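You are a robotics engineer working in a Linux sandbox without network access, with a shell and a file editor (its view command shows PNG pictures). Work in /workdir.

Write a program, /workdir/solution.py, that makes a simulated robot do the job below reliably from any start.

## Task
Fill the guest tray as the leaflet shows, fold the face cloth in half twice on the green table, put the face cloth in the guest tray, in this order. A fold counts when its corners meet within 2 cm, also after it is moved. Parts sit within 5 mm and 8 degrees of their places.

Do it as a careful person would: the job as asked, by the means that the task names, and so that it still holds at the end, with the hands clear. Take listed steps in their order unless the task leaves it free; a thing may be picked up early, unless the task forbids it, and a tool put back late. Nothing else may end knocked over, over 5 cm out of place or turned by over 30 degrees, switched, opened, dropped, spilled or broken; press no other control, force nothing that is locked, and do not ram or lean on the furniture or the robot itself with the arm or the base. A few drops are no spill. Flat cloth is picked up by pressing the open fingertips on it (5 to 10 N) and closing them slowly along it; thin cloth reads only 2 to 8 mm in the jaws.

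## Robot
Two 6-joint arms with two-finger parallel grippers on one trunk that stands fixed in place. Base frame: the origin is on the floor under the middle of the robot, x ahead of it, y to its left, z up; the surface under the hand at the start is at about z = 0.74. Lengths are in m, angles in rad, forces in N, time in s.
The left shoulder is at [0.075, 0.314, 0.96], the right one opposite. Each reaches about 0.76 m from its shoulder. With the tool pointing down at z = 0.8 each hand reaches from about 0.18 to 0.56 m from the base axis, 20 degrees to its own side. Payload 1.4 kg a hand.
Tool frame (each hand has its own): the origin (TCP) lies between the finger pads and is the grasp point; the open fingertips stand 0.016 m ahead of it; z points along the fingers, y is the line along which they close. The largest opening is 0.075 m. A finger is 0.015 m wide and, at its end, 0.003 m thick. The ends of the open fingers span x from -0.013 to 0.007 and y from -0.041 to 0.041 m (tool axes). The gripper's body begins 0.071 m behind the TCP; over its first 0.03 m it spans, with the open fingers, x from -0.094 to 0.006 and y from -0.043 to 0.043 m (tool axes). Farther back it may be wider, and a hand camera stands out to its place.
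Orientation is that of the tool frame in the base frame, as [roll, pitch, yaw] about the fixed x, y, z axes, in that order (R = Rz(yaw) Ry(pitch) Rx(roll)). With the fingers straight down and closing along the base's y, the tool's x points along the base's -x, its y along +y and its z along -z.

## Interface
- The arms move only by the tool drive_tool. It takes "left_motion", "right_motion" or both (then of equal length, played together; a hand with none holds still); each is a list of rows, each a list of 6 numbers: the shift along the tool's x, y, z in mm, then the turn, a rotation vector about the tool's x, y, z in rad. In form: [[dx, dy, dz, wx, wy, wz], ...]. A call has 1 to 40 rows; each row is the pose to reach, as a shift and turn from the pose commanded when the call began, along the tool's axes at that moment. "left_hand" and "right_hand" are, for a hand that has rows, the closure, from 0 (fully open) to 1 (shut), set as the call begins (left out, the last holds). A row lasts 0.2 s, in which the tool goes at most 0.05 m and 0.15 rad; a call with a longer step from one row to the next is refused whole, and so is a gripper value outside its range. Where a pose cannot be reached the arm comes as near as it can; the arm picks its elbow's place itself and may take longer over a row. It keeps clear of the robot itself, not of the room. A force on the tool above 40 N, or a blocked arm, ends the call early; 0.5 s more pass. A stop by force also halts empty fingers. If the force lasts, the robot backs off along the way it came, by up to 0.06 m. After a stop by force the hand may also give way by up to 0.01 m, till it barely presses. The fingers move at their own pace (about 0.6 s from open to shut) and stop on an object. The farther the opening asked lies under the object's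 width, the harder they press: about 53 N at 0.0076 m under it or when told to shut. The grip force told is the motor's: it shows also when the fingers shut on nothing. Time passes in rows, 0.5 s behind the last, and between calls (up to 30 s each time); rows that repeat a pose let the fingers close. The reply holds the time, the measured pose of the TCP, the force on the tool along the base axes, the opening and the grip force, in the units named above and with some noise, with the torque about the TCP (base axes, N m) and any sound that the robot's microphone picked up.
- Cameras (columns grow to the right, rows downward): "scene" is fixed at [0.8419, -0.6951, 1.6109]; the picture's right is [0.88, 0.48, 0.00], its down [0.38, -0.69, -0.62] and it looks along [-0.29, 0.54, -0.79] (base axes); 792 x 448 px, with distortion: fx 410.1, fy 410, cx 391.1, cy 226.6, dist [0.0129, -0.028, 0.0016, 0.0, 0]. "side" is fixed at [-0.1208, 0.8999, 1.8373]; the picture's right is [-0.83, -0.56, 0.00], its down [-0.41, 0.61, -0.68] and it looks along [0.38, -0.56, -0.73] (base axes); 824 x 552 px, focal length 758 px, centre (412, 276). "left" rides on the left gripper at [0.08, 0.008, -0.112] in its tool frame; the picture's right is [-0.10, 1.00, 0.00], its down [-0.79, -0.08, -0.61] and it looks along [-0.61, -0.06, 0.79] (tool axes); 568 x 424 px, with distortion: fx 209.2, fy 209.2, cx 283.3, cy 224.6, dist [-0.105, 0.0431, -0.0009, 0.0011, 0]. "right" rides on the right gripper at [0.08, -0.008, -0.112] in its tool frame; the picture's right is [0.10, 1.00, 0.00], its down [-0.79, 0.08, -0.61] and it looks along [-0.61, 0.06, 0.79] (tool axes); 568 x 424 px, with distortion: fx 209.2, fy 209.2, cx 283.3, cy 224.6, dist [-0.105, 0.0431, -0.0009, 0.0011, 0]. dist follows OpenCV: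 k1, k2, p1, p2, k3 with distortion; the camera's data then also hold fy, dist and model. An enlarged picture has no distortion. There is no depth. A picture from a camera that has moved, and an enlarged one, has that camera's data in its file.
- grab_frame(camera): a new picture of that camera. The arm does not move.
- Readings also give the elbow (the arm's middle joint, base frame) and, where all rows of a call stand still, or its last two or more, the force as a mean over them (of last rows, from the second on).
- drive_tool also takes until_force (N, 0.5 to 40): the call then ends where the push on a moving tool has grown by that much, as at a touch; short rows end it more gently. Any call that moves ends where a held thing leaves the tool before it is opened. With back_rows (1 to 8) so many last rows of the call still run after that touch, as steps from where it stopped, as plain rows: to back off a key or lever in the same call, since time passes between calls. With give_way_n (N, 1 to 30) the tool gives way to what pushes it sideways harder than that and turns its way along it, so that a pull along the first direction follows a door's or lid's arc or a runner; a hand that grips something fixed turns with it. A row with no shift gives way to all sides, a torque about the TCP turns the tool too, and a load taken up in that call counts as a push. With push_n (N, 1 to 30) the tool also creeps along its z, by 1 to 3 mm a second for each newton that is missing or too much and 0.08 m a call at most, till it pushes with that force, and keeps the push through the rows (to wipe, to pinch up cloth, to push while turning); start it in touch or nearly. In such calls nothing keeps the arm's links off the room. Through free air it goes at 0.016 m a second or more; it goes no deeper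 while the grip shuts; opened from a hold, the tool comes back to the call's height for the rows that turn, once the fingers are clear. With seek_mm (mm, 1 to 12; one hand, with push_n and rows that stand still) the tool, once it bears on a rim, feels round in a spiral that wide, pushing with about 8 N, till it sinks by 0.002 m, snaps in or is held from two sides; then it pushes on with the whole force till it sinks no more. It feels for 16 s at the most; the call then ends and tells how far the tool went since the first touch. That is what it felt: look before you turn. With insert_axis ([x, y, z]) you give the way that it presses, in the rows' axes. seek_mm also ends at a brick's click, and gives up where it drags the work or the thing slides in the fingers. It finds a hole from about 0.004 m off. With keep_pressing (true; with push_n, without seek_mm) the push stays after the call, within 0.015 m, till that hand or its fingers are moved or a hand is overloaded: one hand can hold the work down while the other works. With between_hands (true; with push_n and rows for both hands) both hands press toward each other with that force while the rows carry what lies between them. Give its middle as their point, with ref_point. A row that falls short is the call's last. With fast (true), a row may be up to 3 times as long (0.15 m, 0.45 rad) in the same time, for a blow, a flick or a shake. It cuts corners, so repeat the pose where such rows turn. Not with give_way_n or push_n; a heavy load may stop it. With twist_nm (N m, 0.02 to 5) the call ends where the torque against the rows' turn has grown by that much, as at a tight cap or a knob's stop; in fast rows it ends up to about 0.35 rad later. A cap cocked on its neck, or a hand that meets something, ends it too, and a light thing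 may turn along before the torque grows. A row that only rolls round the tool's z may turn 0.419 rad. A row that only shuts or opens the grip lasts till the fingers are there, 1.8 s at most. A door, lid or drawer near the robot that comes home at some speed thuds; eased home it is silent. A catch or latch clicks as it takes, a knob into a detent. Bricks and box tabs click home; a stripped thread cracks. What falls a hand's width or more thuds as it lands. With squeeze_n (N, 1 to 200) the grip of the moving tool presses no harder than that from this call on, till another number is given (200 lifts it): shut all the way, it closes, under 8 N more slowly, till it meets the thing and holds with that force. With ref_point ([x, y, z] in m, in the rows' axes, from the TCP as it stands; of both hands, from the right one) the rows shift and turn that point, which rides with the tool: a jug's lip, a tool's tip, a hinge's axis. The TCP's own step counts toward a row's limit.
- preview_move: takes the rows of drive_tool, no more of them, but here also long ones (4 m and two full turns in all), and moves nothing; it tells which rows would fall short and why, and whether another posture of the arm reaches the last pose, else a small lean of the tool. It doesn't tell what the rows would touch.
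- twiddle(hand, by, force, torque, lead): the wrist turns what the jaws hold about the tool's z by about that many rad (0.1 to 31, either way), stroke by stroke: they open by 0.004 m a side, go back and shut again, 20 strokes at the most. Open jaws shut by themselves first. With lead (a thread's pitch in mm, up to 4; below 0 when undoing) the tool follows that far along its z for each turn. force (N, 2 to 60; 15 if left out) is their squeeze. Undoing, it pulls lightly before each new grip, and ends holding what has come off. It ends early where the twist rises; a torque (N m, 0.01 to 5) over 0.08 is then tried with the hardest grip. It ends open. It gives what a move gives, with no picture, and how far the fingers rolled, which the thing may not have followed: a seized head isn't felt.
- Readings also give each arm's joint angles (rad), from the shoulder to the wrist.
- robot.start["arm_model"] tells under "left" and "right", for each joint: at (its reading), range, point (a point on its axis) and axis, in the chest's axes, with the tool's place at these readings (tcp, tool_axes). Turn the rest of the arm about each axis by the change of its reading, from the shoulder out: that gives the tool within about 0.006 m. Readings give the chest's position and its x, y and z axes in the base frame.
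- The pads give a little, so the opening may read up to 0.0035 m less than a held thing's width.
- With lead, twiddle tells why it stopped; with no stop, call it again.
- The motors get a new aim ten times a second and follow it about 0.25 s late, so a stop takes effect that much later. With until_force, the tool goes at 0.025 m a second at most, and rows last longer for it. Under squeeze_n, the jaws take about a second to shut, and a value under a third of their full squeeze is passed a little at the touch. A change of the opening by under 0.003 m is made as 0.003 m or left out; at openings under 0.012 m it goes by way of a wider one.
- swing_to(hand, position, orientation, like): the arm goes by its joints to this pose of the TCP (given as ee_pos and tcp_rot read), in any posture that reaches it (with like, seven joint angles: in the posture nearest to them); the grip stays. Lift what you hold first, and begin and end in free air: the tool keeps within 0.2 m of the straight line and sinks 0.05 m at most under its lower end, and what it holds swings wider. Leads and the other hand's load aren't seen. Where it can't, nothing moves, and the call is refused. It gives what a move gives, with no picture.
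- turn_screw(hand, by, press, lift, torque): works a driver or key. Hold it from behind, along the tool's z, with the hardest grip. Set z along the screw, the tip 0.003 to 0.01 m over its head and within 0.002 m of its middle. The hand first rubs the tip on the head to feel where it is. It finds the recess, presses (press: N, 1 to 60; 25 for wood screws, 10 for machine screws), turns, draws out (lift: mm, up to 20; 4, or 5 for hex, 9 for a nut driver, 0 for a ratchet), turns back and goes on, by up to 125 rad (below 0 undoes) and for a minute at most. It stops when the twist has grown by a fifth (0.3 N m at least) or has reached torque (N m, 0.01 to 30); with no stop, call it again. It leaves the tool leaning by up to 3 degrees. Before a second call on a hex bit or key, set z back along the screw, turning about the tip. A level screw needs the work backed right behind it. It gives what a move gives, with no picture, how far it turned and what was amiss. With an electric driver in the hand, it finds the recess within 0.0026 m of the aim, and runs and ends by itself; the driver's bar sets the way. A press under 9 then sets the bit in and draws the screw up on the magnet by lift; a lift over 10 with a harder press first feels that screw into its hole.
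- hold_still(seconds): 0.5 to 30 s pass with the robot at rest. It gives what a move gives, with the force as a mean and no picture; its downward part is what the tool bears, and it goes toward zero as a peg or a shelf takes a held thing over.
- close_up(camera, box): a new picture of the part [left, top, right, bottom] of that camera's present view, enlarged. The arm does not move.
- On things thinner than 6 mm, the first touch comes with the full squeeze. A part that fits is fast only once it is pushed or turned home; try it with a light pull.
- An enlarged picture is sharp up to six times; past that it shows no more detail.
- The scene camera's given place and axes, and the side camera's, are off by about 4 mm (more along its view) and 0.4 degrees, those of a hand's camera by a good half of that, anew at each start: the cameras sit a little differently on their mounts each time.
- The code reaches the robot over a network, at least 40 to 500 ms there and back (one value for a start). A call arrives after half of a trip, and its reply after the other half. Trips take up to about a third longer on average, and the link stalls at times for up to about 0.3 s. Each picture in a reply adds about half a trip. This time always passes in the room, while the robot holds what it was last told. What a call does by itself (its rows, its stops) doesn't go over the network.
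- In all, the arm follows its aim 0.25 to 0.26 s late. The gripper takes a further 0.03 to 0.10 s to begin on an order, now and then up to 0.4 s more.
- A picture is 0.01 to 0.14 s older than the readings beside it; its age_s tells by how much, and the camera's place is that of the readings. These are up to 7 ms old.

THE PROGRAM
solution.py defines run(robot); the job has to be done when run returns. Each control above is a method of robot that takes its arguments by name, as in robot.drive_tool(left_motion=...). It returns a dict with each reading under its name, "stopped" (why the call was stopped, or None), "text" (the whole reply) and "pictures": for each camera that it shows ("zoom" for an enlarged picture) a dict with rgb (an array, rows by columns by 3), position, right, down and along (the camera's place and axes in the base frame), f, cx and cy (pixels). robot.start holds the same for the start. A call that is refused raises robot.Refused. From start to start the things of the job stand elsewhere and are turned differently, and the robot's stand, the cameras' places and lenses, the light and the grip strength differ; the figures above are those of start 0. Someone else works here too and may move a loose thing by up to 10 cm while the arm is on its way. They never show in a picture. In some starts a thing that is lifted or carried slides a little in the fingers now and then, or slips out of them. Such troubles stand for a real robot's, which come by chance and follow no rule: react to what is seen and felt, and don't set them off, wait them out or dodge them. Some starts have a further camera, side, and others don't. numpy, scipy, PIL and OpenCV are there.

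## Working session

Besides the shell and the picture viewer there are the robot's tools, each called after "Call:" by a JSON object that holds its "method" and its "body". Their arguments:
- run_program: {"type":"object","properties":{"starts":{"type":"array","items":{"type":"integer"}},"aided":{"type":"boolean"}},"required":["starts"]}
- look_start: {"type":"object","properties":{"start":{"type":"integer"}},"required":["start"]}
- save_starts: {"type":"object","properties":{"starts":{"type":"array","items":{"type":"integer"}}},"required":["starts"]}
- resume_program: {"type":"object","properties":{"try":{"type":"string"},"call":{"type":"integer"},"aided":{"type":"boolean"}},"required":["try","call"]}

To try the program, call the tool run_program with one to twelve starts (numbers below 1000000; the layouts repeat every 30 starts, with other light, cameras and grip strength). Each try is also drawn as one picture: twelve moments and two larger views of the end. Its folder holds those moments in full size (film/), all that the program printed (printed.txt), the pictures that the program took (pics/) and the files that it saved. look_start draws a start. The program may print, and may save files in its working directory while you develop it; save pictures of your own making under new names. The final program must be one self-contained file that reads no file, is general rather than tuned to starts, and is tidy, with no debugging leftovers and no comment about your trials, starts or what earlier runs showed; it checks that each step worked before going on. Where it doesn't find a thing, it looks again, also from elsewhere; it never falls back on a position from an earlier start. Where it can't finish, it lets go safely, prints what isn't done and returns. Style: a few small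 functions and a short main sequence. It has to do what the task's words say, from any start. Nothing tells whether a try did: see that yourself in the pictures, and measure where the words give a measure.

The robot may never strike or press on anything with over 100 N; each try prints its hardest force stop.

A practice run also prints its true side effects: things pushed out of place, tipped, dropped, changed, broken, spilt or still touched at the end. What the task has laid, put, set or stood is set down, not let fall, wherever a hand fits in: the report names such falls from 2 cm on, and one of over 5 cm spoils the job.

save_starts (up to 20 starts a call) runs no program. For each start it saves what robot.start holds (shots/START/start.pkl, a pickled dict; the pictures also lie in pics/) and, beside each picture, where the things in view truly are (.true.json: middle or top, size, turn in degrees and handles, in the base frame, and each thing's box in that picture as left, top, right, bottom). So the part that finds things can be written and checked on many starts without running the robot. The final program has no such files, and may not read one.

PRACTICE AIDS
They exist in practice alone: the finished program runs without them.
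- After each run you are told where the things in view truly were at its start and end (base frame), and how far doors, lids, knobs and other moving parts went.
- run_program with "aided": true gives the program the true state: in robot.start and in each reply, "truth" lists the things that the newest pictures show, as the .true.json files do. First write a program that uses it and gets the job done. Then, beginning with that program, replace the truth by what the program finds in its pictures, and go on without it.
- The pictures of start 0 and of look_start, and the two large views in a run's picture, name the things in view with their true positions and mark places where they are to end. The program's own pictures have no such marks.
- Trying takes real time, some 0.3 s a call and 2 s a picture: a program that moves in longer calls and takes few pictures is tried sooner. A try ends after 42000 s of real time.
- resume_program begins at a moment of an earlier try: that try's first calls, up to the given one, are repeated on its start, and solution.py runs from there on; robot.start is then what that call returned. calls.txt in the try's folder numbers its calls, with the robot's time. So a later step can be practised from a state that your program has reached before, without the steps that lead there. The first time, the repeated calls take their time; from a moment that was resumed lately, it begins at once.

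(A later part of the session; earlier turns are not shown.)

```bash
cd /workdir && cat src/scene.py src/survey.py; cat dev.py | head -60; cat vw.py seen.py
```

```text
# ----------------------------------------------------------------- the scene

class Heap:
    """The space that the crumpled cloth may fill: what looks like cloth from somewhere and bare from nowhere."""

    def __init__(self, cells, shots):
        self.cells = cells[self.filled(cells, shots) > 0.5]
        self.tree = cKDTree(np.r_[self.cells, [[0, 0, 0]]])

    @staticmethod
    def filled(cells, shots):
        cloth = bare = 0
        for shot in shots:
            c, seen = shot.colours(shot.project(cells)), shot.sees(cells)
            cloth = cloth + seen * is_cloth(c) * ramp(c[:, 2], -1.8, -1.4) / min(len(shots), 2)
            bare = np.maximum(bare, seen * (1 - is_cloth(c)) * ramp(c[:, 1], 0.15, 0.05) * np.maximum(is_table(c), ramp(c[:, 0], 0.2, 0.3)))
        return np.minimum(cloth, 1) - 2 * bare

    def clearance(self, points):
        """Distance to the cloth, which may be brushed."""
        gap = np.minimum(self.tree.query(points, distance_upper_bound=0.06)[0], 0.06) - 0.006
        return np.maximum(gap, 0.009 + 0.3 * gap)


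class Scene:
    """Where everything is."""

    def __init__(self, rig, table, tray, leaflet):
        self.rig, self.table, self.tray, self.leaflet = rig, table, tray, leaflet
        self.parts, self.heap, self.outline = make_parts(), None, None

    def spots(self, step, inset=0.0):
        """A grid on the table around the leaflet."""
        spots = self.table.world(at_level(block(inset - self.table.size / 2, self.table.size / 2 - inset, step), 0))
        return spots[self.leaflet.clearance(spots) > inset]

    def clearances(self, points, but=None):
        """Distances from points to each thing on the table."""
        return [points[..., 2] - TABLE_Z, self.tray.clearance(points), self.leaflet.clearance(points) - 0.012,
                *[part.clearance(points) - 0.003 for part in self.parts if part.frame and part is not but],
                *([self.heap.clearance(points)] if self.heap and self.heap is not but else [])]

    def room(self, arm, q, gap=None, but=None, neighbour=None):
        """What is free around the links, the fingers, the gripper's body and the load, thing by thing."""
        solids = arm.solids(q, gap)
        groups = [np.concatenate(solids[a:b]) for a, b in ((1, 3), (3, 9), (9, 13))]
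        if arm.load:
            but = arm.load
            origin, axes = carried(arm.pose(q), arm.hold)
            groups.append(but.corners[::4] @ axes.T + origin)
        points, firsts = np.concatenate(groups), np.cumsum([0] + [len(group) for group in groups[:-1]])
        gaps = np.minimum.reduceat(self.clearances(points, but) + [self.rig.clearance(arm, points, neighbour)], firsts, 1)
        return gaps - [0.008, 0.001, 0.007, 0.0][:len(groups)]

    def seat(self, part):
        """Where a part's foot belongs, and how deep it lies under the rim around it."""
        if part.name == "soap":
            return self.parts[0].world([0, 0, 0.006]), 0.016
        return self.tray.world([*self.tray.pockets[part.name][:2], self.tray.floor]), self.tray.deck - self.tray.floor

    def resting(self, part, spots, axes):
        """The origins of a part that stands or lies with its middle over these spots of the table or the tray."""
        ground = self.tray.covers(spots) * np.where(self.tray.local(spots)[..., 1] > 0.048, Tray.deck, Tray.floor)
        middle = ground + (part.height / 2 if axes[2, 2] > 0.7 else part.radius)
        return at_level(spots, TABLE_Z + middle) - axes[:, 2] * part.height / 2

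    def locate(self, part, shots, postures):
        """Find a loose part where it was or else anywhere in one of the postures; tells whether it is seen."""
        def evidence(pose):
            part.put(*pose, (0.008, 0.008, 0.0005, 0.003, 0.003, 1e-4 if pose[1][2, 2] > 0.7 else 0.2))
            share = fit_part(part, shots, 0.005)
            origin, axes = part.pose()
            return share + likeness(part, shots, origin[None], axes[:, 2])[0], (origin, axes)
        before = part.frame and part.pose()
        best = evidence(before) if before else (0, None)
        if best[0] < 1.2:
            spots, found = self.spots(0.006), []
            for other in self.parts:
                spots = spots[other.clearance(at_level(spots, TABLE_Z + 0.02)) > 0] if other.stowed else spots
            for axes in postures:
                origins = self.resting(part, spots, axes)
                found += [(score, (origin, axes)) for origin, score in peaks(origins, likeness(part, shots, origins, axes[:, 2]), 4, 0.015)]
            best = max([best] + [evidence(pose) for score, pose in sorted(found, key=first)[-6:] if score > 0.2], key=first)
        pose = best[1] if best[0] > 1.05 else before
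        log("locate", part.name, best[0], pose and pose[0], pose and pose[1][:, 2], true_things().get(part.name, {}).get("centre"))
        part.frame = None
        if pose:
            part.put(*pose)
        return best[0] > 1.05

    def follow_tray(self, shots, place=None):
        """Fit the tray, with what is in it, where it was or at a new place; tells whether it is there."""
        stowed = [part for part in self.parts if part.stowed]
        places = [self.tray.local(part.pose()[0]) for part in stowed]
        tray = Tray(place or self.tray.place.value, [part.name for part in stowed])
        reach = max((0.015 if place else 0.008) * shot.scale(tray.pose()[0]) for shot in shots)
        share = refine(shots, [tray], [tray.place] + [shot.error for shot in shots if shot.arm], np.geomspace(max(reach, 4), 2.5, 4))
        log("tray", share, tray.place.value)
        if share > 0.42:
            self.tray = tray
            for part, place in zip(stowed, places):
                part.put(tray.world(place), part.pose()[1])
        return share > 0.42

    def find_tray_again(self, shots):
        """Look for a tray that was moved, in one shot after the other."""
        turns = self.tray.place.value[2] + np.radians(np.arange(-87, 88, 3))
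        return self.follow_tray(shots) or any(
            self.follow_tray(shots, find_oblong(shot, is_wood, Tray.size, TABLE_Z + 0.015, turns)) for shot in shots)

    def loose(self):
        return [part for part in self.parts if not part.stowed and all(arm.load is not part for arm in self.rig.arms)]

    def update(self, shots, postures):
        """Take in new shots; gives the loose parts that they don't show."""
        cells = (self.spots(0.01)[:, None] + np.outer(np.arange(0.004, 0.07, 0.01), UP)).reshape(-1, 3)
        self.heap = Heap(cells, shots)
        return [part for part in self.loose() if not self.locate(part, shots, postures)]

    def overview(self):
        return self.rig.look(None, self.table.world(block((-0.35, -0.45, 0), (0.25, 0.45, 0.06), 1)))


def carried(tool, hold):
    """A held part's pose, from the tool's pose and the tool's pose in the part's frame."""
    axes = tool[1] @ hold[1].T
    return tool[0] - axes @ hold[0], axes


# -------------------------------------------------------------- free movement

DRAWN_IN = np.array([0.0, 0.0, 1.3, 1.4, 0.0, 0.0])
DETOURS = sorted(itertools.product((0, 0.1, 0.25, 0.5, 1), repeat=2), key=sum)


def joint_path(knots, step):
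    return [q for a, b in zip(knots, knots[1:]) for q in np.linspace(a, b, 2 + int(np.abs(b - a).max() / step))[1:]]


def route(scene, arm, goal, gap=None):
    """The postures on the most direct way to the goal that keeps clear of everything."""
    def room(postures):
        return min(scene.room(arm, q, gap, neighbour=neighbour).min() for q in postures)
    other = scene.rig.other(arm)
    neighbour = other.bulk(other.goal)
    enough = min(0.02, room([arm.goal, goal]) - 0.002)
    ways = []
    for shares in DETOURS:
        knots = [arm.goal, *[q + share * (DRAWN_IN - q) * [0, 1, 1, 1, 0, 0] for q, share in zip((arm.goal, goal), shares)], goal]
        ways.append((room(joint_path(knots, 0.05)), knots))
        if ways[-1][0] >= enough:
            break
    least, knots = max(ways, key=first)
    if least < min(enough, 0.003):
        raise Trouble("there is no free way")
    return knots


def travel(scene, arm, goal, gap=None):
    """Bring an arm to rest at a posture."""
    if goal is None:
        raise Trouble("a pose is out of reach")
    if np.abs(goal - arm.goal).max() > 1e-6:
        knots = route(scene, arm, goal, gap)
        path = joint_path(knots, 0.1)
        behind = [q for q in [arm.goal] + path if np.abs(q - goal).max() > 1e-6]
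        ending = [goal + share * (behind[-1] - goal) for share in (0.3, 0.06, 0, 0)]
        scene.rig.play({arm: behind[1:] + ending}, gap and {arm: gap})


def make_way(scene, worker=None):
    for arm in scene.rig.arms:
        if arm is not worker:
            travel(scene, arm, arm.parked)


def look_round(scene, places=(0, 2, 7)):
    """Shots from some of each hand's lookouts and from the scene camera."""
    shots = []
    for arm in sorted(scene.rig.arms, key=lambda arm: np.allclose(arm.goal, arm.parked)):
        for place in places:
            travel(scene, arm, lookout(arm, *LOOKOUTS[place]))
            shots.append(scene.rig.look(arm))
        travel(scene, arm, arm.parked)
    return [scene.overview()] + shots


# ---------------------------------------------------- survey and calibration

# Inward bearing, distance and height of the TCP; inward heading, lean and inward roll of the tool.
LOOKOUTS = [(0.35, 0.24, 1.02, 0, 0.1, 0), (0.1, 0.33, 0.97, 0, 0, 1.2), (0.0, 0.4, 0.92, 0, 0.1, 0.2),
            (0.3, 0.3, 0.92, 1.3, 0.35, -1.0), (0.5, 0.26, 0.9, 0, -0.35, 0), (0.9, 0.36, 0.97, 0, 0.05, -1.3),
            (0.9, 0.47, 0.92, -1.0, 0.35, 0.6), (0.5, 0.42, 1.05, 0, 0.55, 0), (0.7, 0.6, 0.89, 0, 0.65, 0)]


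def lookout(arm, bearing, distance, height, heading, lean, roll):
    inward = -SIDES[arm.side]
    position = at_level(arm.base + distance * turn(2, inward * bearing)[:, 0], height)
    return inverse(arm.side, position, hand_axes(inward * (bearing + heading), lean, inward * roll))


def parking_posture(rig, arm):
    """A folded posture that keeps out of the scene camera's view of the table."""
    lens = rig.lenses["scene"]
    costs = []
    postures = [np.array([swivel, -0.5, 1.9, 1.2, np.pi / 2, 0]) for swivel in (-0.3, -0.7, -1.1, -1.5)]
    for q in postures:
        shadow = lens.on_level(lens.project(np.concatenate(arm.solids(q))), TABLE_Z)
        costs.append(np.mean(box_distance(shadow[:, :2], (0.17, -0.55), (0.9, 0.55)) < 0) - 0.01 * q[0])
    return postures[np.argmin(costs)]


def calibrate(rig, shots, table, tray, reaches):
    """Fit the arms, the cameras, the table and the tray to all the shots together."""
    free = [table.place, tray.place] + [u for shot in shots for u in shot.unknowns]
    return refine(shots, [table, tray], free, reaches)


def survey(rig):
    """Find the table, the tray and the leaflet, and calibrate the arms on them."""
    for arm in rig.arms:
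        arm.parked = parking_posture(rig, arm)
        arm.parked_bulk = arm.bulk(arm.parked)
    rig.swing({arm: arm.parked for arm in rig.arms})
    wide = rig.look()
    table = find_table(wide)
    tray, close = find_tray(rig, wide)
    shots = [wide, close]
    for arm in rig.arms:
        for place in LOOKOUTS:
            rig.swing({arm: lookout(arm, *place)})
            rig.rest()
            shots.append(rig.look(arm))
        rig.swing({arm: arm.parked})
    for arm in rig.arms:
        own = [shot for shot in shots if shot.arm is arm]
        log("coarse", refine(own, [table, tray], [arm.offsets, arm.stand], (48, 32, 16)))
    log("calibration", calibrate(rig, shots, table, tray, (12, 6, 3, 3)))
    leaflet = rig.screen = find_leaflet([shot for shot in shots if shot.arm and shot.position[2] > 1.07], table)
    for shot in shots:
        shot.hide(leaflet.corners(), 0.005)
    log("calibration", calibrate(rig, shots, table, tray, (3,)))
    return table, tray, leaflet, shots
import pickle,glob,json,sys,time
for f in open('/workdir/src/ORDER').read().split(): exec(compile(open(f'/workdir/src/{f}.py').read(),f'/workdir/src/{f}.py','exec'))
exec(open('/workdir/src/devhead.py').read())
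sys.path.insert(0,'/workdir')
from mont import mont
np.set_printoptions(precision=4,suppress=True,linewidth=200)
def joints(o,side): return np.delete(np.array(o[side+'_joint angles']),2)
def truth(s):
    T={}
    for k in (s%30,s%30+30):
      for f in glob.glob(f'/workdir/shots/{k}/pics/*.true.json'):
        for t in json.load(open(f))['things']:
            n=t['name'].split()[-1]
            if 'cheese' in t['name']: continue
            if n=='tray' and 'top' in t: n='bay'
            T[{'tube':'balm'}.get(n,n)]=dict(t,c=np.array(t.get('centre',t.get('top'))))
    return T
class FakeRobot:
    class Refused(Exception): pass
    def __init__(s,k): s.start=pickle.load(open(f'/workdir/shots/{k}/start.pkl','rb'))
    def swing_to(s,**k): return s.start
    def grab_frame(s,camera): return s.start
    def close_up(s,camera,box): return dict(pictures=dict(zoom=s.start['pictures'][camera]))
def load(run):
    """shots of a run as Shot objects with frozen poses"""
    D=pickle.load(open(f'{run}/shots.pkl','rb')); out=[]
    for d in D['shots']:
        s=Shot.__new__(Shot); s.__dict__.update(d); s.rgb=cv2.imdecode(d['rgb'],1); s.hidden=cv2.imdecode(d['hidden'],0)
        s.size=np.array(s.rgb.shape[1::-1]); s.arm=None; s.given=(s.position,s.axes); s.error=Unknown(np.zeros(6),[0.0007]*3+[0.0025]*3); s.unknowns=[s.error]
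        s.screen=Leaflet(D['extra']['leaflet']); out.append(s)
    return out,D['extra']
def ready(s):
    s.smooth=cv2.GaussianBlur(s.rgb.astype(np.float32),(0,0),0.8); return s
def dots(im,shot,P,col,r=0):
    for u in shot.project(P).reshape(-1,2):
        if shot.inside(u): cv2.circle(im,(int(round(u[0])),int(round(u[1]))),r,col,-1)
def overlay(shot,bodies,hid=True):
    im=shot.rgb.copy()
    if hid: im[cv2.morphologyEx(shot.hidden,cv2.MORPH_GRADIENT,np.ones((2,2)))>0]=(255,0,255)
    for b in bodies:
        o,R=b.pose()
        if hasattr(b,'outlines'):
            for P,_,_ in b.outlines((shot.position-o)@R): dots(im,shot,P@R.T+o,(0,255,255))
        else: dots(im,shot,b.corners(),(0,0,255),2)
    return im
def show(p,u,Z=300):
    m=Match(u,p,3); r=.04*u.scale(p.middle()); c=u.project(p.middle()); k=Z/2/r
    im=cv2.warpAffine(u.rgb,np.array([[k,0,Z/2-k*c[0]],[0,k,Z/2-k*c[1]]]),(Z,Z),flags=cv2.INTER_CUBIC)
    for Q,_,_ in p.outlines(p.local(u.position)):
        for v in (u.project(p.world(Q))-c)*k+Z/2: cv2.circle(im,tuple(v.round().astype(int)),1,(255,0,255),-1)
    for v in (m.pixels-c)*k+Z/2: cv2.circle(im,tuple(v.round().astype(int)),1,(0,255,255),-1)
    return im
def sheet(ims,name='v/s.png',cols=6):
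    ims=list(ims); ims+=[ims[0]*0]*(-len(ims)%cols)
    cv2.imwrite(name,np.vstack([np.hstack(ims[i:i+cols]) for i in range(0,len(ims),cols)])[:,:,::-1])

def true_scene(s):
    rig=Rig(FakeRobot(s)); T=truth(s)
    for a in rig.arms: a.parked=a.goal=a.q=parking_posture(rig,a); a.parked_bulk=a.bulk(a.parked)
    T.setdefault('leaflet',dict(c=T['table']['c']+[.23,-.1,0],yaw=-90))
exec(open('/workdir/dev.py').read())
run,cols,W=sys.argv[1],int(sys.argv[2]),int(sys.argv[3]); S,X=load('runs/'+run)
keys=sys.argv[4:]; ims=[]
for i,s in enumerate(S):
    if not keys or str(i) in keys or s.note in keys:
        im=cv2.resize(s.rgb,(W,int(W*.62)),interpolation=cv2.INTER_AREA); cv2.putText(im,f'{i} {s.note}',(4,14),0,.45,(255,255,255)); ims.append(im)
sheet(ims,cols=cols)
"""seen.py cols px RUN... : top-down views of every 'seen' moment with outline and marks"""
exec(open('/workdir/dev.py').read())
cols,N=int(sys.argv[1]),int(sys.argv[2]); ims=[]
for run in sys.argv[3:]:
    run,_,sl=run.partition(':'); S,X=load('runs/'+run); row=[]
    for i,s in enumerate(S):
        if not isinstance(s.hands,dict): continue
        o=s.hands['outline']; c=(o.max(0)+o.min(0))/2; r=max(np.ptp(o,axis=0).max()/2+.03,.12)
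        src=[t for t in S[:i+1] if t.cam=='scene'][-1]
        g=np.linspace(r,-r,N); P=np.stack(np.meshgrid(g,g,indexing='ij'),-1)+c
        im=np.ascontiguousarray(sample(src.rgb,src.project(at_level(P,.744))))
        px=lambda p:tuple(((r-(np.array(p)[:2]-c))/(2*r)*(N-1))[::-1].round().astype(int))
        for p in o[::3]: cv2.circle(im,px(p),0,(255,255,0),-1)
        for p in s.hands['marks']: cv2.circle(im,px(p),6,(255,0,0),2)
        for t in s.truth or []:
            for k,p in enumerate(t.get('own_corners',[])): cv2.circle(im,px(p),2,(0,255,255),-1)
        cv2.putText(im,f'{run.split("start")[1]}:{i} c{s.call} {c[0]:.2f},{c[1]:.2f}',(2,12),0,.4,(255,255,255)); row.append(im)
    if sl: row=eval(f'row[{sl}]')
    ims+=row
    if len(sys.argv)>4 and not sl: ims+=[np.zeros((N,N,3),np.uint8)]*(-len(row)%cols)
sheet(ims,cols=cols)
```

```bash
cd /workdir && for s in 6 7 8 9 10 12 13 16 28; do echo "== $s"; grep -E "TUNE|FOLD1|FOLD2|LAID" runs/050_start$s/log.txt | grep -B1 -E "FOLD|LAID" | grep -v "^--" | cut -c1-130 ; done; ls runs/050_start6; head -5 runs/050_start14/calls.txt | cut -c1-300
```

```text
== 6
[c236 t539 p59] TUNE {'tilt': 0.6, 'w': 0.58, 'skew': 0.013}
[c326 t792 p78] FOLD1 [[[348, 30, 17], [339, 38, 11], [343, 325, 6], [326, 310, 9]], 0.52] []
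[c347 t835 p84] FOLD2 [[[345, 33, 7], [335, 42, 7], [349, 30, 20], [335, 26, 14]], 0.28] []
[c358 t865 p89] TUNE {'tilt': 0.6, 'w': 0.58, 'skew': 0.013}
[c611 t1532 p144] FOLD1 [[[339, 31, 3], [355, 30, 17], [331, 308, 15], [339, 322, 9]], 0.52] []
[c634 t1578 p150] FOLD2 [[[338, 39, 3], [352, 36, 9], [340, 29, 10], [339, 37, 20]], 0.27] []
[c645 t1608 p155] TUNE {'tilt': 0.6, 'w': 0.58, 'skew': 0.013}
[c768 t1953 p182] FOLD1 [[[341, 39, 18], [328, 50, 13], [340, 341, 5], [322, 324, 17]], 0.52] []
[c790 t1998 p188] FOLD2 [[[339, 44, 15], [328, 57, 14], [341, 45, 21], [367, 41, 14]], 0.26] []
[c817 t2070 p198] LAID [[[444, -69, 11], [548, -95, 9], [452, -69, 18], [438, -88, 15]], 0.21] []
== 7
[c211 t420 p51] TUNE {'tilt': 0.25, 'w': 0.48, 'skew': 0.008}
[c290 t595 p70] FOLD1 [[[295, 5, 16], [285, 288, 12], [293, 300, 3], [297, 9, 3]], 0.52] []
[c311 t629 p76] FOLD2 [[[292, 7, 8], [285, -15, 7], [289, -13, 20], [294, 14, 3]], 0.28] []
[c322 t647 p81] TUNE {'tilt': 0.25, 'w': 0.48, 'skew': 0.013}
[c452 t927 p112] FOLD1 [[[273, 276, 21], [292, -5, 8], [287, 2, 3], [285, 296, 3]], 0.52] []
[c469 t951 p116] TUNE {'tilt': 0.25, 'w': 0.48, 'skew': 0.013}
[c594 t1230 p143] FOLD1 [[[305, -10, 3], [314, -21, 13], [270, 256, 11], [291, 279, 11]], 0.52] []
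[c615 t1265 p149] FOLD2 [[[302, -6, 3], [312, -17, 3], [300, -21, 10], [316, -19, 19]], 0.27] []
[c642 t1318 p159] LAID [[[382, -157, 9], [425, -295, 9], [403, -295, 9], [424, -297, 24]], 0.2] []
== 8
== 9
== 10
== 12
[c300 t687 p69] TUNE {'tilt': 0.6, 'w': 0.58, 'skew': 0.013}
[c382 t907 p88] FOLD1 [[[266, -6, 3], [278, -10, 16], [258, 268, 17], [267, 283, 5]], 0.52] []
[c403 t949 p94] FOLD2 [[[264, -3, 3], [274, -8, 9], [270, -17, 12], [269, -9, 21]], 0.27] []
== 13
== 16
== 28
[c186 t361 p47] TUNE {'tilt': 0.25, 'w': 0.48, 'skew': 0.013}
    fold_first(scene,Q); make_way(scene); dev_zoom(scene,'FOLD1',.16); dev_save(scene,f'strip{k}.pkl')
calls.txt
film
film.png
flat0.pkl
flat1.pkl
flat2.pkl
log.txt
packet0.pkl
packet1.pkl
packet2.pkl
pics
printed.txt
shots.pkl
solution.py
state.pkl
strip0.pkl
strip1.pkl
strip2.pkl
1 0.9 s swing_to
2 1.8 s swing_to
3 3.9 s drive_tool
4 4.1 s grab_frame
5 4.8 s close_up
```

```bash
cd /workdir && cat vw2.py; python3 vw2.py 5 390 FOLD1,held,FOLD2,layers 050_start6 050_start7 050_start12
```

```text
exec(open('/workdir/dev.py').read())
cols,W=int(sys.argv[1]),int(sys.argv[2]); keys=sys.argv[3].split(','); ims=[]
for run in sys.argv[4:]:
    S,X=load('runs/'+(run if '_' in run else run+'_start0'))
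    for i,s in enumerate(S):
        if str(i) in keys or s.note in keys:
            im=cv2.resize(s.rgb,(W,int(W*.62)),interpolation=cv2.INTER_AREA); cv2.putText(im,f'{run} {i} {s.note}',(4,14),0,.45,(255,255,255)); ims.append(im)
sheet(ims,cols=cols)
```

View /workdir/v/s.png

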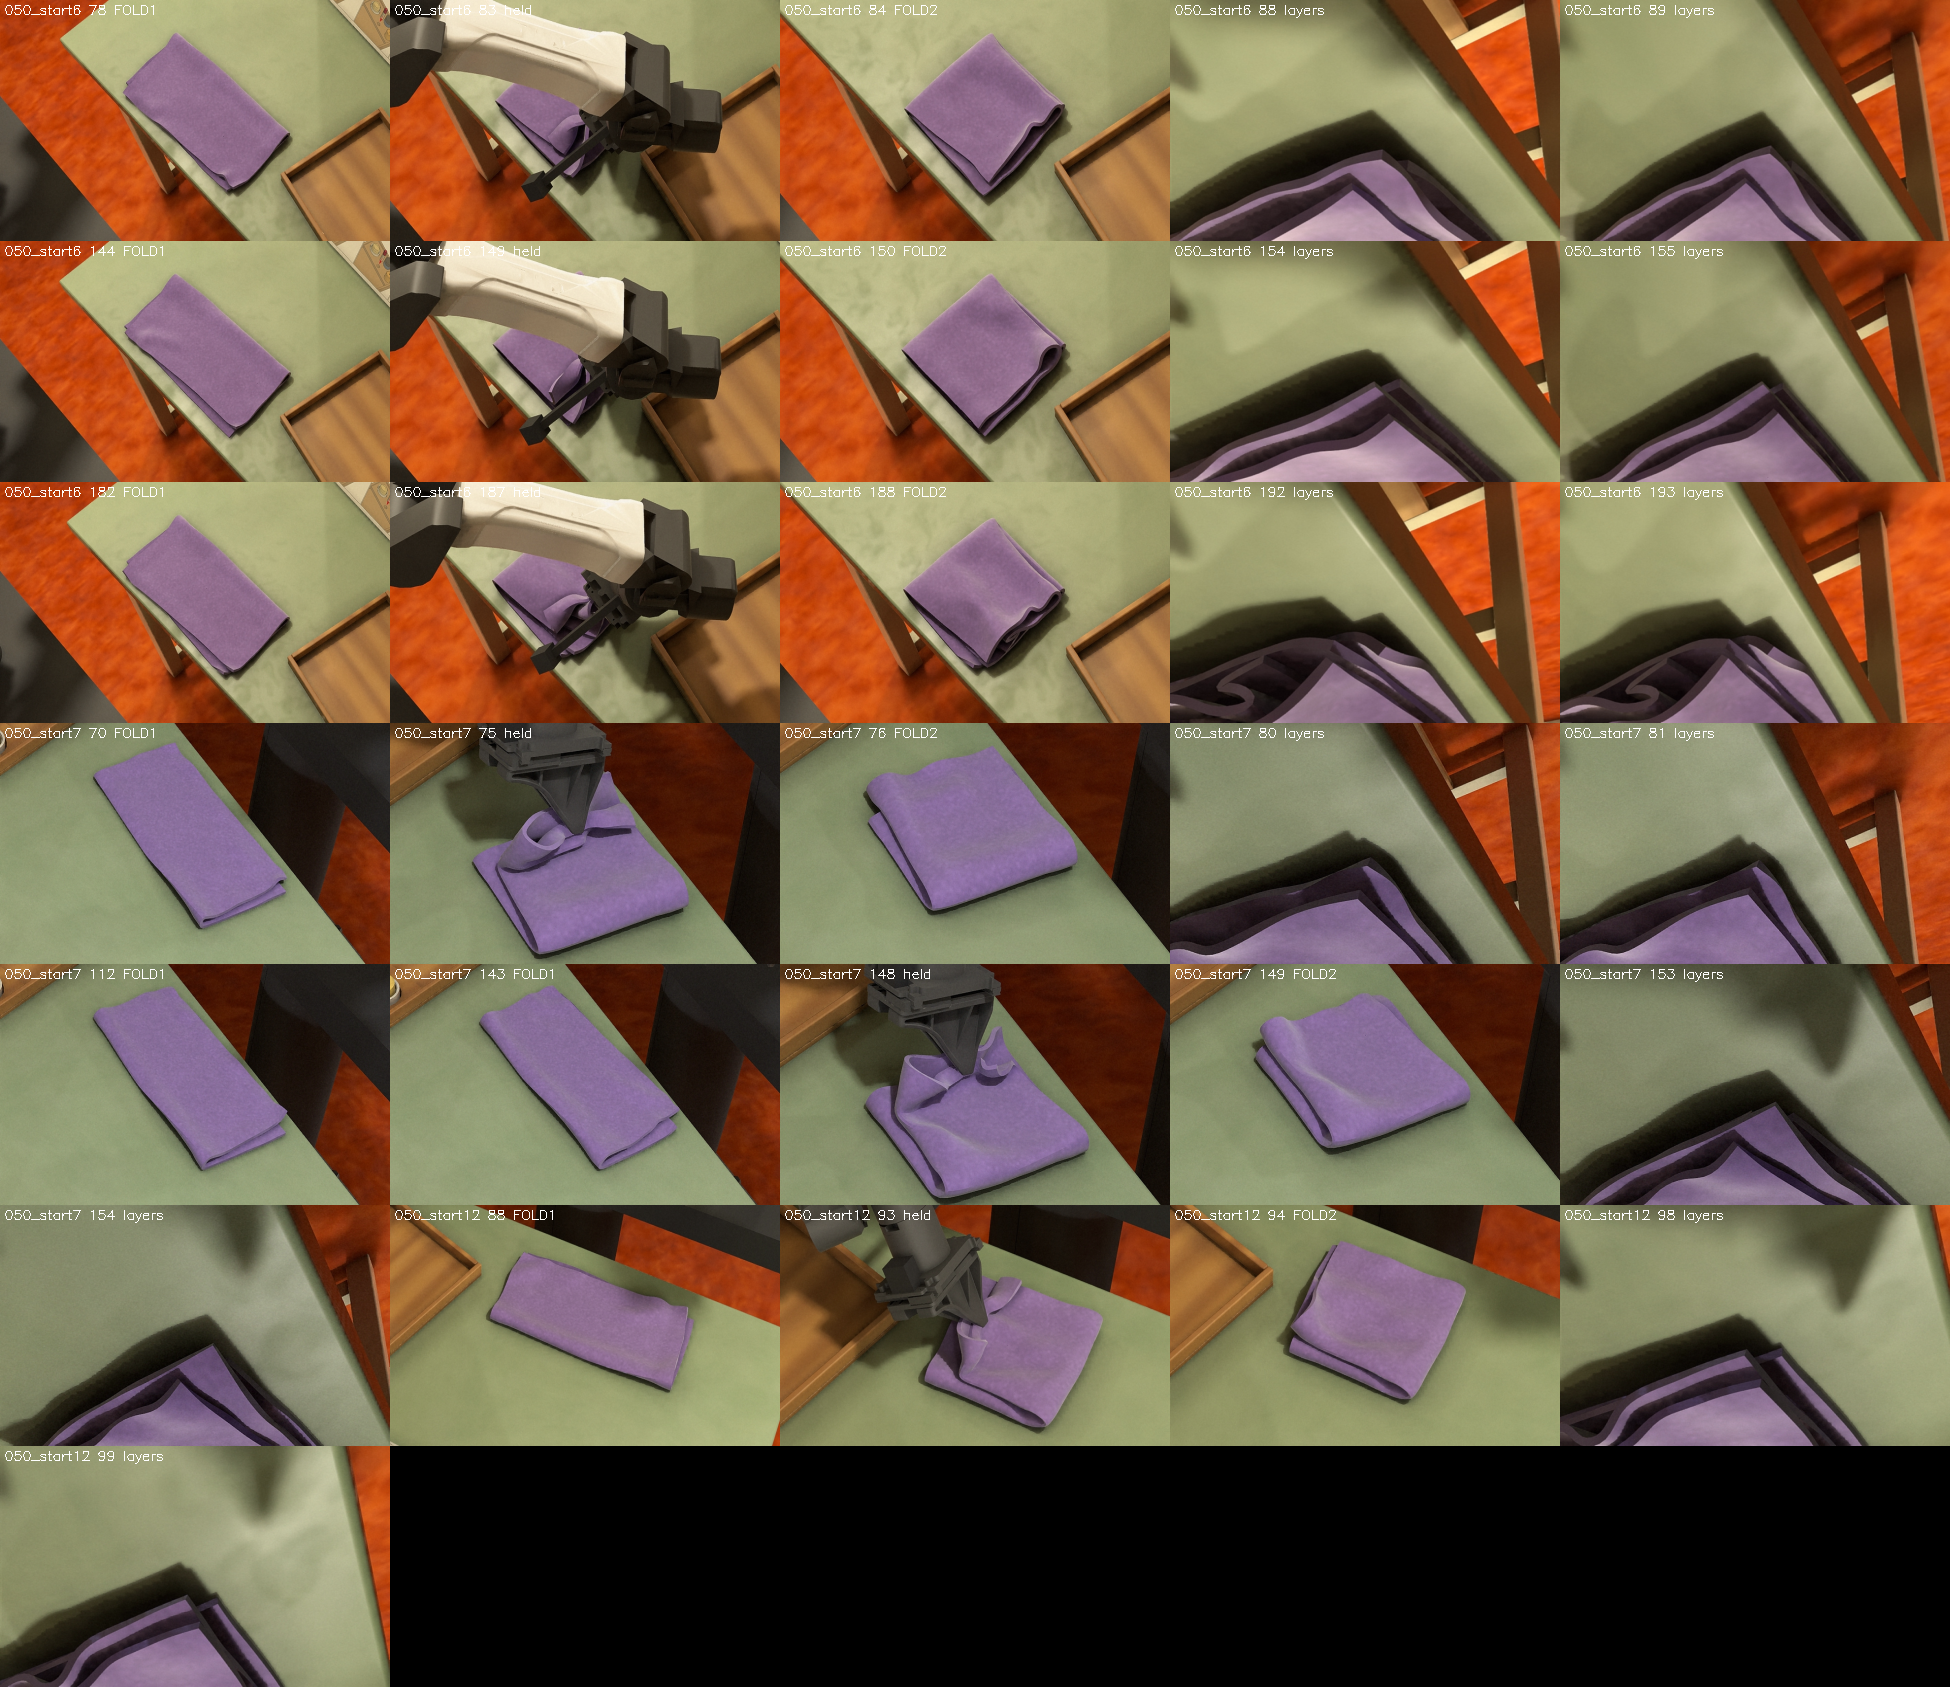

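```bash
cd /workdir && python3 vw2.py 4 480 carried,LAID 050_start6 050_start7; for s in 6 7; do tac runs/050_start$s/log.txt | grep -m1 -A22 LAID | tac | grep -vE "miss|nudge|tray" | cut -c1-220; done
```

```text
[c776 t1971 p186] bare 0.0
[c779 t1976 p186] pressed [[[419.3454, 327.6434, 2.2895], [-6.0542, -0.5835, 0.269], [-1.5, 1.5, 11.8]]]
[c780 t1978 p186] scoop 41.7 [-4.9186, 2.5431, 2.8202]
[c781 t1979 p186] scoop 21.9 [-4.0379, 4.2709, 3.2518]
[c782 t1980 p186] scoop 7.8 [-2.686, 5.1307, 3.5544]
[c786 t1989 p187] held [[[340, 44, 18], [327, 57, 13], [344, 102, 41], [373, 40, 14]], 0.25] [[[408.0, 74.0, 772.0], 0.006]]
[c790 t1998 p188] FOLD2 [[[339, 44, 15], [328, 57, 14], [341, 45, 21], [367, 41, 14]], 0.26] []
[c790 t1998 p188] SAVED packet2.pkl 790
[c796 t2012 p191] seen [[[339, 44, 15], [328, 57, 14], [341, 45, 21], [367, 41, 14]], 0.26]
[c796 t2012 p191] folded [[0.3279, 0.0403], [0.4767, 0.0357], [0.4786, 0.1844], [0.3348, 0.1889]] [0.1489, 0.1487, 0.1439, 0.1488] [0.0172, 0.0074, 0.0039, 0.0047]
[c803 t2036 p194] bare 0.0
[c806 t2041 p194] pressed [[[404.5118, 112.3061, 13.7882], [2.8264, -0.2544, -0.7748], [0.0, -0.4, 8.9]]]
[c807 t2046 p194] shut [[14.7, [1.9617, -0.1595, -0.9442]]]
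[c810 t2054 p195] carried [[[415, -33, 122], [505, -79, 14], [419, -30, 163], [414, -53, 134]], 0.14] [[[476.0, -99.0, 912.0], 0.0126]]
[c817 t2070 p198] LAID [[[444, -69, 11], [548, -95, 9], [452, -69, 18], [438, -88, 15]], 0.21] []
[c600 t1238 p146] flip 0.2
[c602 t1242 p147] bare 0.0
[c605 t1246 p147] pressed [[[339.0284, 275.0224, 0.8387], [-6.2463, -1.4525, 0.618], [0.1, 1.2, 11.0]]]
[c606 t1247 p147] scoop 41.5 [-5.1028, 1.2895, 1.8394]
[c607 t1248 p147] scoop 22.3 [-5.3514, 6.1175, 1.5169]
[c608 t1250 p147] scoop 9.0 [-4.1903, 5.2738, 2.1314]
[c611 t1256 p148] held [[[303, -7, 3], [313, -18, 11], [301, -15, 32], [342, 48, 51]], 0.26] [[[355.0, 23.0, 772.0], 0.0067]]
[c615 t1265 p149] FOLD2 [[[302, -6, 3], [312, -17, 3], [300, -21, 10], [316, -19, 19]], 0.27] []
[c615 t1265 p149] SAVED packet2.pkl 615
[c621 t1272 p152] seen [[[302, -6, 3], [312, -17, 3], [300, -21, 10], [316, -19, 19]], 0.27]
[c621 t1272 p152] folded [[0.3001, -0.0266], [0.4458, -0.0114], [0.4335, 0.1334], [0.2894, 0.1289]] [0.1465, 0.1454, 0.1441, 0.1559] [0.0062, 0.007, 0.0051, 0.0036]
[c628 t1288 p155] bare 0.0
[c631 t1292 p155] pressed [[[367.2007, 56.0629, 12.6338], [0.5307, -1.7363, 0.3642], [-0.5, -0.1, 10.9]]]
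[c632 t1298 p155] shut [[13.6, [0.2596, -1.4966, 0.3641]]]
[c635 t1305 p156] carried [[[365, -210, 9], [386, -351, 133], [375, -354, 140], [391, -353, 165]], 0.16] [[[418.0, -274.0, 911.0], 0.0125]]
[c642 t1318 p159] LAID [[[382, -157, 9], [425, -295, 9], [403, -295, 9], [424, -297, 24]], 0.2] []
```

View /workdir/v/s.png

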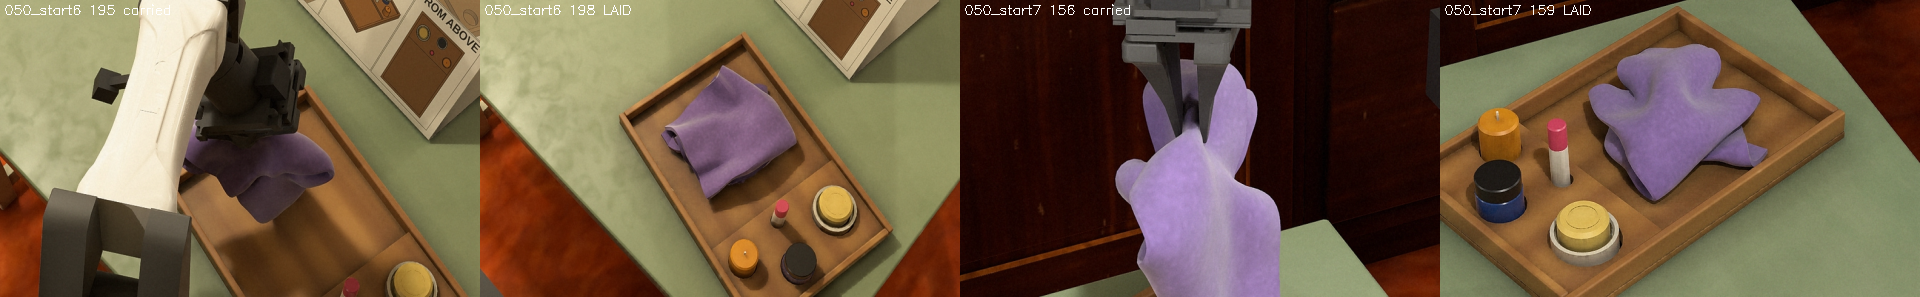

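```bash
cd /workdir
for s in 10 12 16 13 6 7; do echo == $s; grep -A12 FLAT runs/050_start$s/log.txt | grep -E "FLAT|laying|pressed|shut|TROUBLE|STOPP" | head -12 | python3 -c "
import sys,re
for l in sys.stdin: print(re.sub(r'(\d+\.\d{1})\d{2,}(?=[\],])', lambda m:m.group(0) if m.group(0).startswith('0.') and 'laying' in l else m.group(1), l.strip())[:200])"; done
```

```text
== 10
[c305 t641 p79] FLAT [[[290, -18, 9], [583, -25, 3], [575, 274, 3], [288, 265, 16]], 1.0]
[c305 t641 p79] laying [[0.2814, 0.2646], [0.2908, -0.026]] [-0.04, 0.32] span 0.2568 0 [[left, 0.246, [0.0088, -0.0082]], [right, 0.2276, [0.0082, 0.0088]]]
[c312 t658 p80] pressed [[[287.9, 258.4, 0.4], [-3.8, 0.5, 1.5], [0.7, 2.3, 12.2]], [[296.9, -19.3, 0.8], [-3.2, -2.8, 1.3], [0.8, 1.1, 10.9]]]
[c313 t661 p80] shut [[2.6, [-4.8, 1.9, 1.7]], [0.0, [-3.7, -4.4, 1.4]]]
[c314 t662 p80] TROUBLE the cloth is not in the fingers
[c326 t687 p83] FLAT [[[288, -21, 7], [582, -25, 3], [575, 274, 3], [287, 267, 16]], 1.0]
[c326 t687 p83] laying [[0.282, 0.2664], [0.2875, -0.0259]] [-0.04, 0.32] span 0.2584 0 [[left, 0.2475, [0.0086, -0.0083]], [right, 0.2287, [0.0083, 0.0086]]]
[c332 t703 p84] pressed [[[288.4, 260.1, 0.4], [-5.6, 1.1, 1.9], [-0.4, 0.9, 11.5]], [[293.7, -19.4, 1.5], [-2.8, -3.4, 1.0], [0.6, 0.1, 8.0]]]
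[c333 t706 p84] shut [[2.7, [-6.4, 3.0, 1.7]], [2.4, [-3.9, -4.2, 1.2]]]
[c335 t715 p84] STOPPED stopped in row 35 (right hand): the held thing left the tool; the commanded pose is now the measured one []
[c337 t717 p84] TROUBLE the move was cut short
[c386 t832 p95] FLAT [[[572, 275, 5], [281, 263, 3], [286, -24, 3], [580, -24, 5]], 1.0]
== 12
[c285 t649 p68] FLAT [[[276, -13, 3], [567, -8, 4], [566, 274, 14], [274, 286, 3]], 1.0]
[c285 t649 p68] laying [[0.269, 0.2845], [0.2699, -0.0131]] [-0.04, 0.32] span 0.2636 0 [[left, 0.2427, [0.0085, -0.0085]], [right, 0.2332, [0.0085, 0.0085]]]
[c291 t666 p69] pressed [[[275.36, 278.1, 0.8], [-4.6, 0.3, 1.9], [-1.4, 1.3, 11.4]], [[276.2, -6.7, 1.4], [-1.6, -2.8, 1.2], [0.5, 0.0, 9.4]]]
[c292 t668 p69] shut [[2.4, [-4.6, 0.9, 1.8]], [2.2, [-1.0, -1.0, 1.6]]]
[c294 t678 p69] STOPPED stopped in row 34 (right hand): the held thing left the tool; the commanded pose is now the measured one []
[c296 t680 p69] TROUBLE the move was cut short
[c363 t855 p84] FLAT [[[558, -12, 3], [267, -1, 15], [267, 282, 10], [550, 285, 3]], 1.0]
[c363 t855 p84] laying [[0.2587, 0.2789], [0.2632, -0.0066]] [-0.04, 0.32] span 0.2516 0 [[left, 0.2193, [0.0086, -0.0084]], [right, 0.2338, [0.0084, 0.0086]]]
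[c369 t872 p85] pressed [[[265.1, 272.6, 0.9], [-6.1, -0.0, 1.9], [-0.4, 2.1, 11.2]], [[269.4, -0.1, 1.5], [-1.4, -2.4, 1.2], [0.3, -0.6, 8.8]]]
[c370 t875 p85] shut [[2.4, [-7.1, 2.8, 2.2]], [2.6, [-2.4, -1.6, 1.8]]]
[c587 t1384 p141] FLAT [[[274, -14, 10], [566, -5, 17], [566, 275, 15], [287, 281, 6]], 0.96]
[c587 t1384 p141] laying [[0.2793, 0.2764], [0.2632, -0.0168]] [-0.04, 0.32] span 0.2598 0 [[left, 0.2552, [0.008, -0.0089]], [right, 0.2365, [0.0089, 0.008]]]
== 16
[c310 t775 p76] FLAT [[[287, -21, 7], [290, 276, 8], [581, 267, 10], [578, -20, 6]], 0.98]
[c310 t775 p76] laying [[0.2831, 0.2704], [0.2786, -0.0281]] [-0.04, 0.32] span 0.2646 0 [[left, 0.254, [0.0084, -0.0086]], [right, 0.2295, [0.0086, 0.0084]]]
[c318 t797 p77] pressed [[[289.4, 263.9, -0.1], [-3.2, 0.0, 1.5], [-0.5, -0.5, 10.7]], [[285.0, -21.8, 1.2], [0.6, -3.7, 1.0], [-2.4, 1.0, 12.9]]]
[c319 t800 p77] shut [[2.7, [-4.0, 1.7, 1.9]], [0.0, [3.4, -1.0, 1.7]]]
[c320 t801 p77] TROUBLE the cloth is not in the fingers
[c332 t833 p80] FLAT [[[287, -18, 7], [291, 275, 14], [581, 267, 10], [578, -20, 6]], 0.99]
[c332 t833 p80] laying [[0.2832, 0.2719], [0.2786, -0.0278]] [-0.04, 0.32] span 0.2658 0 [[left, 0.2542, [0.0084, -0.0086]], [right, 0.2295, [0.0086, 0.0084]]]
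[c339 t854 p81] pressed [[[289.4, 265.4, -0.0], [-5.2, 0.5, 1.2], [-0.4, 1.7, 13.7]], [[285.0, -21.5, 0.7], [0.7, -3.1, 1.3], [-3.7, 0.4, 12.0]]]
[c340 t856 p81] shut [[2.7, [-4.5, 0.9, 1.4]], [0.0, [4.8, -1.3, 2.2]]]
[c341 t858 p81] TROUBLE the cloth is not in the fingers
[c353 t890 p84] FLAT [[[287, -17, 7], [293, 274, 16], [581, 267, 10], [578, -20, 6]], 0.99]
[c353 t890 p84] laying [[0.2834, 0.273], [0.2788, -0.0273]] [-0.04, 0.32] span 0.2664 0 [[left, 0.2544, [0.0084, -0.0086]], [right, 0.2296, [0.0086, 0.0084]]]
== 13
[c319 t652 p77] FLAT [[[299, -32, 3], [297, 264, 12], [588, 260, 9], [587, -22, 5]], 0.98]
[c319 t652 p77] laying [[0.2919, 0.2647], [0.296, -0.0321]] [-0.04, 0.32] span 0.2629 0 [[left, 0.2544, [0.0086, -0.0084]], [right, 0.2257, [0.0084, 0.0086]]]
[c326 t669 p78] pressed [[[298.3, 258.4, 0.1], [-6.1, 0.2, 1.5], [-0.9, 0.3, 11.3]], [[302.2, -25.6, 4.0], [-2.2, 5.1, -0.0], [0.0, -1.9, 3.1]]]
[c327 t671 p78] shut [[2.8, [-5.8, 2.1, 1.5]], [2.4, [-4.6, 5.1, 0.9]]]
[c329 t678 p78] STOPPED stopped in row 21 (right hand): the held thing left the tool; the commanded pose is now the measured one []
[c331 t679 p78] TROUBLE the move was cut short
== 6
[c303 t730 p74] FLAT [[[350, 35, 9], [641, 33, 3], [642, 323, 3], [351, 331, 3]], 1.0]
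[c303 t730 p74] laying [[0.3584, 0.3277], [0.3515, 0.0315]] [-0.04, 0.32] span 0.2623 0 [[left, 0.2601, [0.0083, -0.0087]], [right, 0.227, [0.0087, 0.0083]]]
[c310 t751 p75] pressed [[[364.5, 321.1, 1.0], [-5.8, -0.2, 1.8], [-0.5, 1.3, 9.1]], [[357.9, 37.7, 1.9], [-2.4, -0.4, 1.2], [0.1, -0.2, 8.8]]]
[c311 t754 p75] shut [[3.0, [-4.6, 0.9, 2.2]], [2.4, [-3.1, 1.6, 1.3]]]
[c590 t1473 p140] FLAT [[[662, 35, 3], [374, 24, 7], [366, 321, 3], [656, 319, 3]], 0.98]
[c590 t1473 p140] laying [[0.3701, 0.3184], [0.3762, 0.0205]] [-0.04, 0.32] span 0.264 0 [[left, 0.2583, [0.0087, -0.0083]], [right, 0.2212, [0.0083, 0.0087]]]
[c597 t1494 p141] pressed [[[376.5, 312.1, 1.5], [-5.5, -1.1, 1.6], [-0.1, 1.0, 9.9]], [[382.3, 27.0, 3.0], [0.5, -2.3, 0.3], [-0.3, -0.6, 4.6]]]
[c598 t1497 p141] shut [[2.4, [-6.0, 1.3, 1.6]], [2.4, [-0.6, -1.6, 0.8]]]
[c747 t1895 p178] FLAT [[[356, 22, 3], [642, 37, 3], [637, 321, 3], [344, 319, 7]], 1.0]
[c747 t1895 p178] laying [[0.3497, 0.3169], [0.3584, 0.0204]] [-0.04, 0.32] span 0.2626 0 [[left, 0.2582, [0.0087, -0.0082]], [right, 0.2224, [0.0082, 0.0087]]]
[c754 t1916 p179] pressed [[[356.2, 310.6, 1.0], [-4.9, -1.6, 1.6], [-0.5, 0.5, 9.7]], [[364.5, 26.9, 3.2], [-1.4, -2.2, -0.1], [-0.5, -1.4, 5.6]]]
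[c755 t1918 p179] shut [[2.7, [-4.4, 0.2, 1.8]], [2.4, [-2.4, -1.5, 1.0]]]
== 7
[c271 t550 p66] FLAT [[[292, 9, 12], [287, 297, 4], [582, 302, 3], [575, 3, 3]], 1.0]
[c271 t550 p66] laying [[0.2832, 0.2977], [0.2881, 0.0082]] [-0.04, 0.32] span 0.2556 0 [[left, 0.254, [0.0086, -0.0083]], [right, 0.2272, [0.0083, 0.0086]]]
[c277 t565 p67] pressed [[[289.6, 291.4, 0.4], [-5.2, 0.0, 1.4], [-0.9, 1.4, 12.5]], [[294.4, 14.7, 2.6], [-1.1, -1.7, 1.5], [-0.3, -1.8, 7.9]]]
[c278 t567 p67] shut [[2.6, [-6.2, 2.3, 1.4]], [2.3, [-2.7, -1.4, 2.0]]]
[c433 t881 p108] FLAT [[[284, 278, 3], [286, -8, 3], [578, -14, 3], [576, 283, 4]], 0.98]
[c433 t881 p108] laying [[0.2812, 0.2775], [0.289, -0.0099]] [-0.04, 0.32] span 0.2536 0 [[left, 0.2491, [0.0087, -0.0083]], [right, 0.2251, [0.0083, 0.0087]]]
[c439 t896 p109] pressed [[[287.7, 271.3, 0.3], [-4.1, 0.2, 1.9], [0.4, 1.4, 10.4]], [[295.1, -3.3, 2.8], [-1.2, -3.1, 1.1], [-0.3, -0.9, 8.4]]]
[c440 t899 p109] shut [[2.6, [-5.4, 2.1, 1.8]], [2.9, [-3.0, -3.0, 1.3]]]
[c575 t1184 p139] FLAT [[[588, 6, 4], [295, -1, 10], [287, 285, 3], [575, 303, 3]], 1.0]
[c575 t1184 p139] laying [[0.2909, 0.2905], [0.2896, 0.0018]] [-0.04, 0.32] span 0.2547 0 [[left, 0.2562, [0.0084, -0.0085]], [right, 0.2277, [0.0085, 0.0084]]]
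[c581 t1200 p140] pressed [[[297.2, 284.1, 0.1], [-4.6, 0.2, 1.7], [-0.2, 1.4, 10.5]], [[296.0, 8.1, 2.7], [-1.5, -1.2, 1.9], [-0.3, -1.0, 7.9]]]
[c582 t1202 p140] shut [[1.4, [-5.2, 2.5, 2.1]], [2.6, [-2.5, -0.4, 1.9]]]
```

```bash
cd /workdir && python3 seen.py 6 320 050_start10:4:6 050_start12:2:3 050_start16:3:5 050_start13:3:4 050_start15:0:1 050_start20:0:1 050_start8:0:2 050_start28:0:2; grep -h bare runs/050_start*/log.txt | awk '{printf "%.2f\n",$5}' | sort | uniq -c | tr '\n' ';'
```

```text
    107 0.00;      2 0.01;      1 0.02;      1 0.05;      1 0.06;      1 0.07;     21 0.19;     90 0.20;     49 0.21;
```

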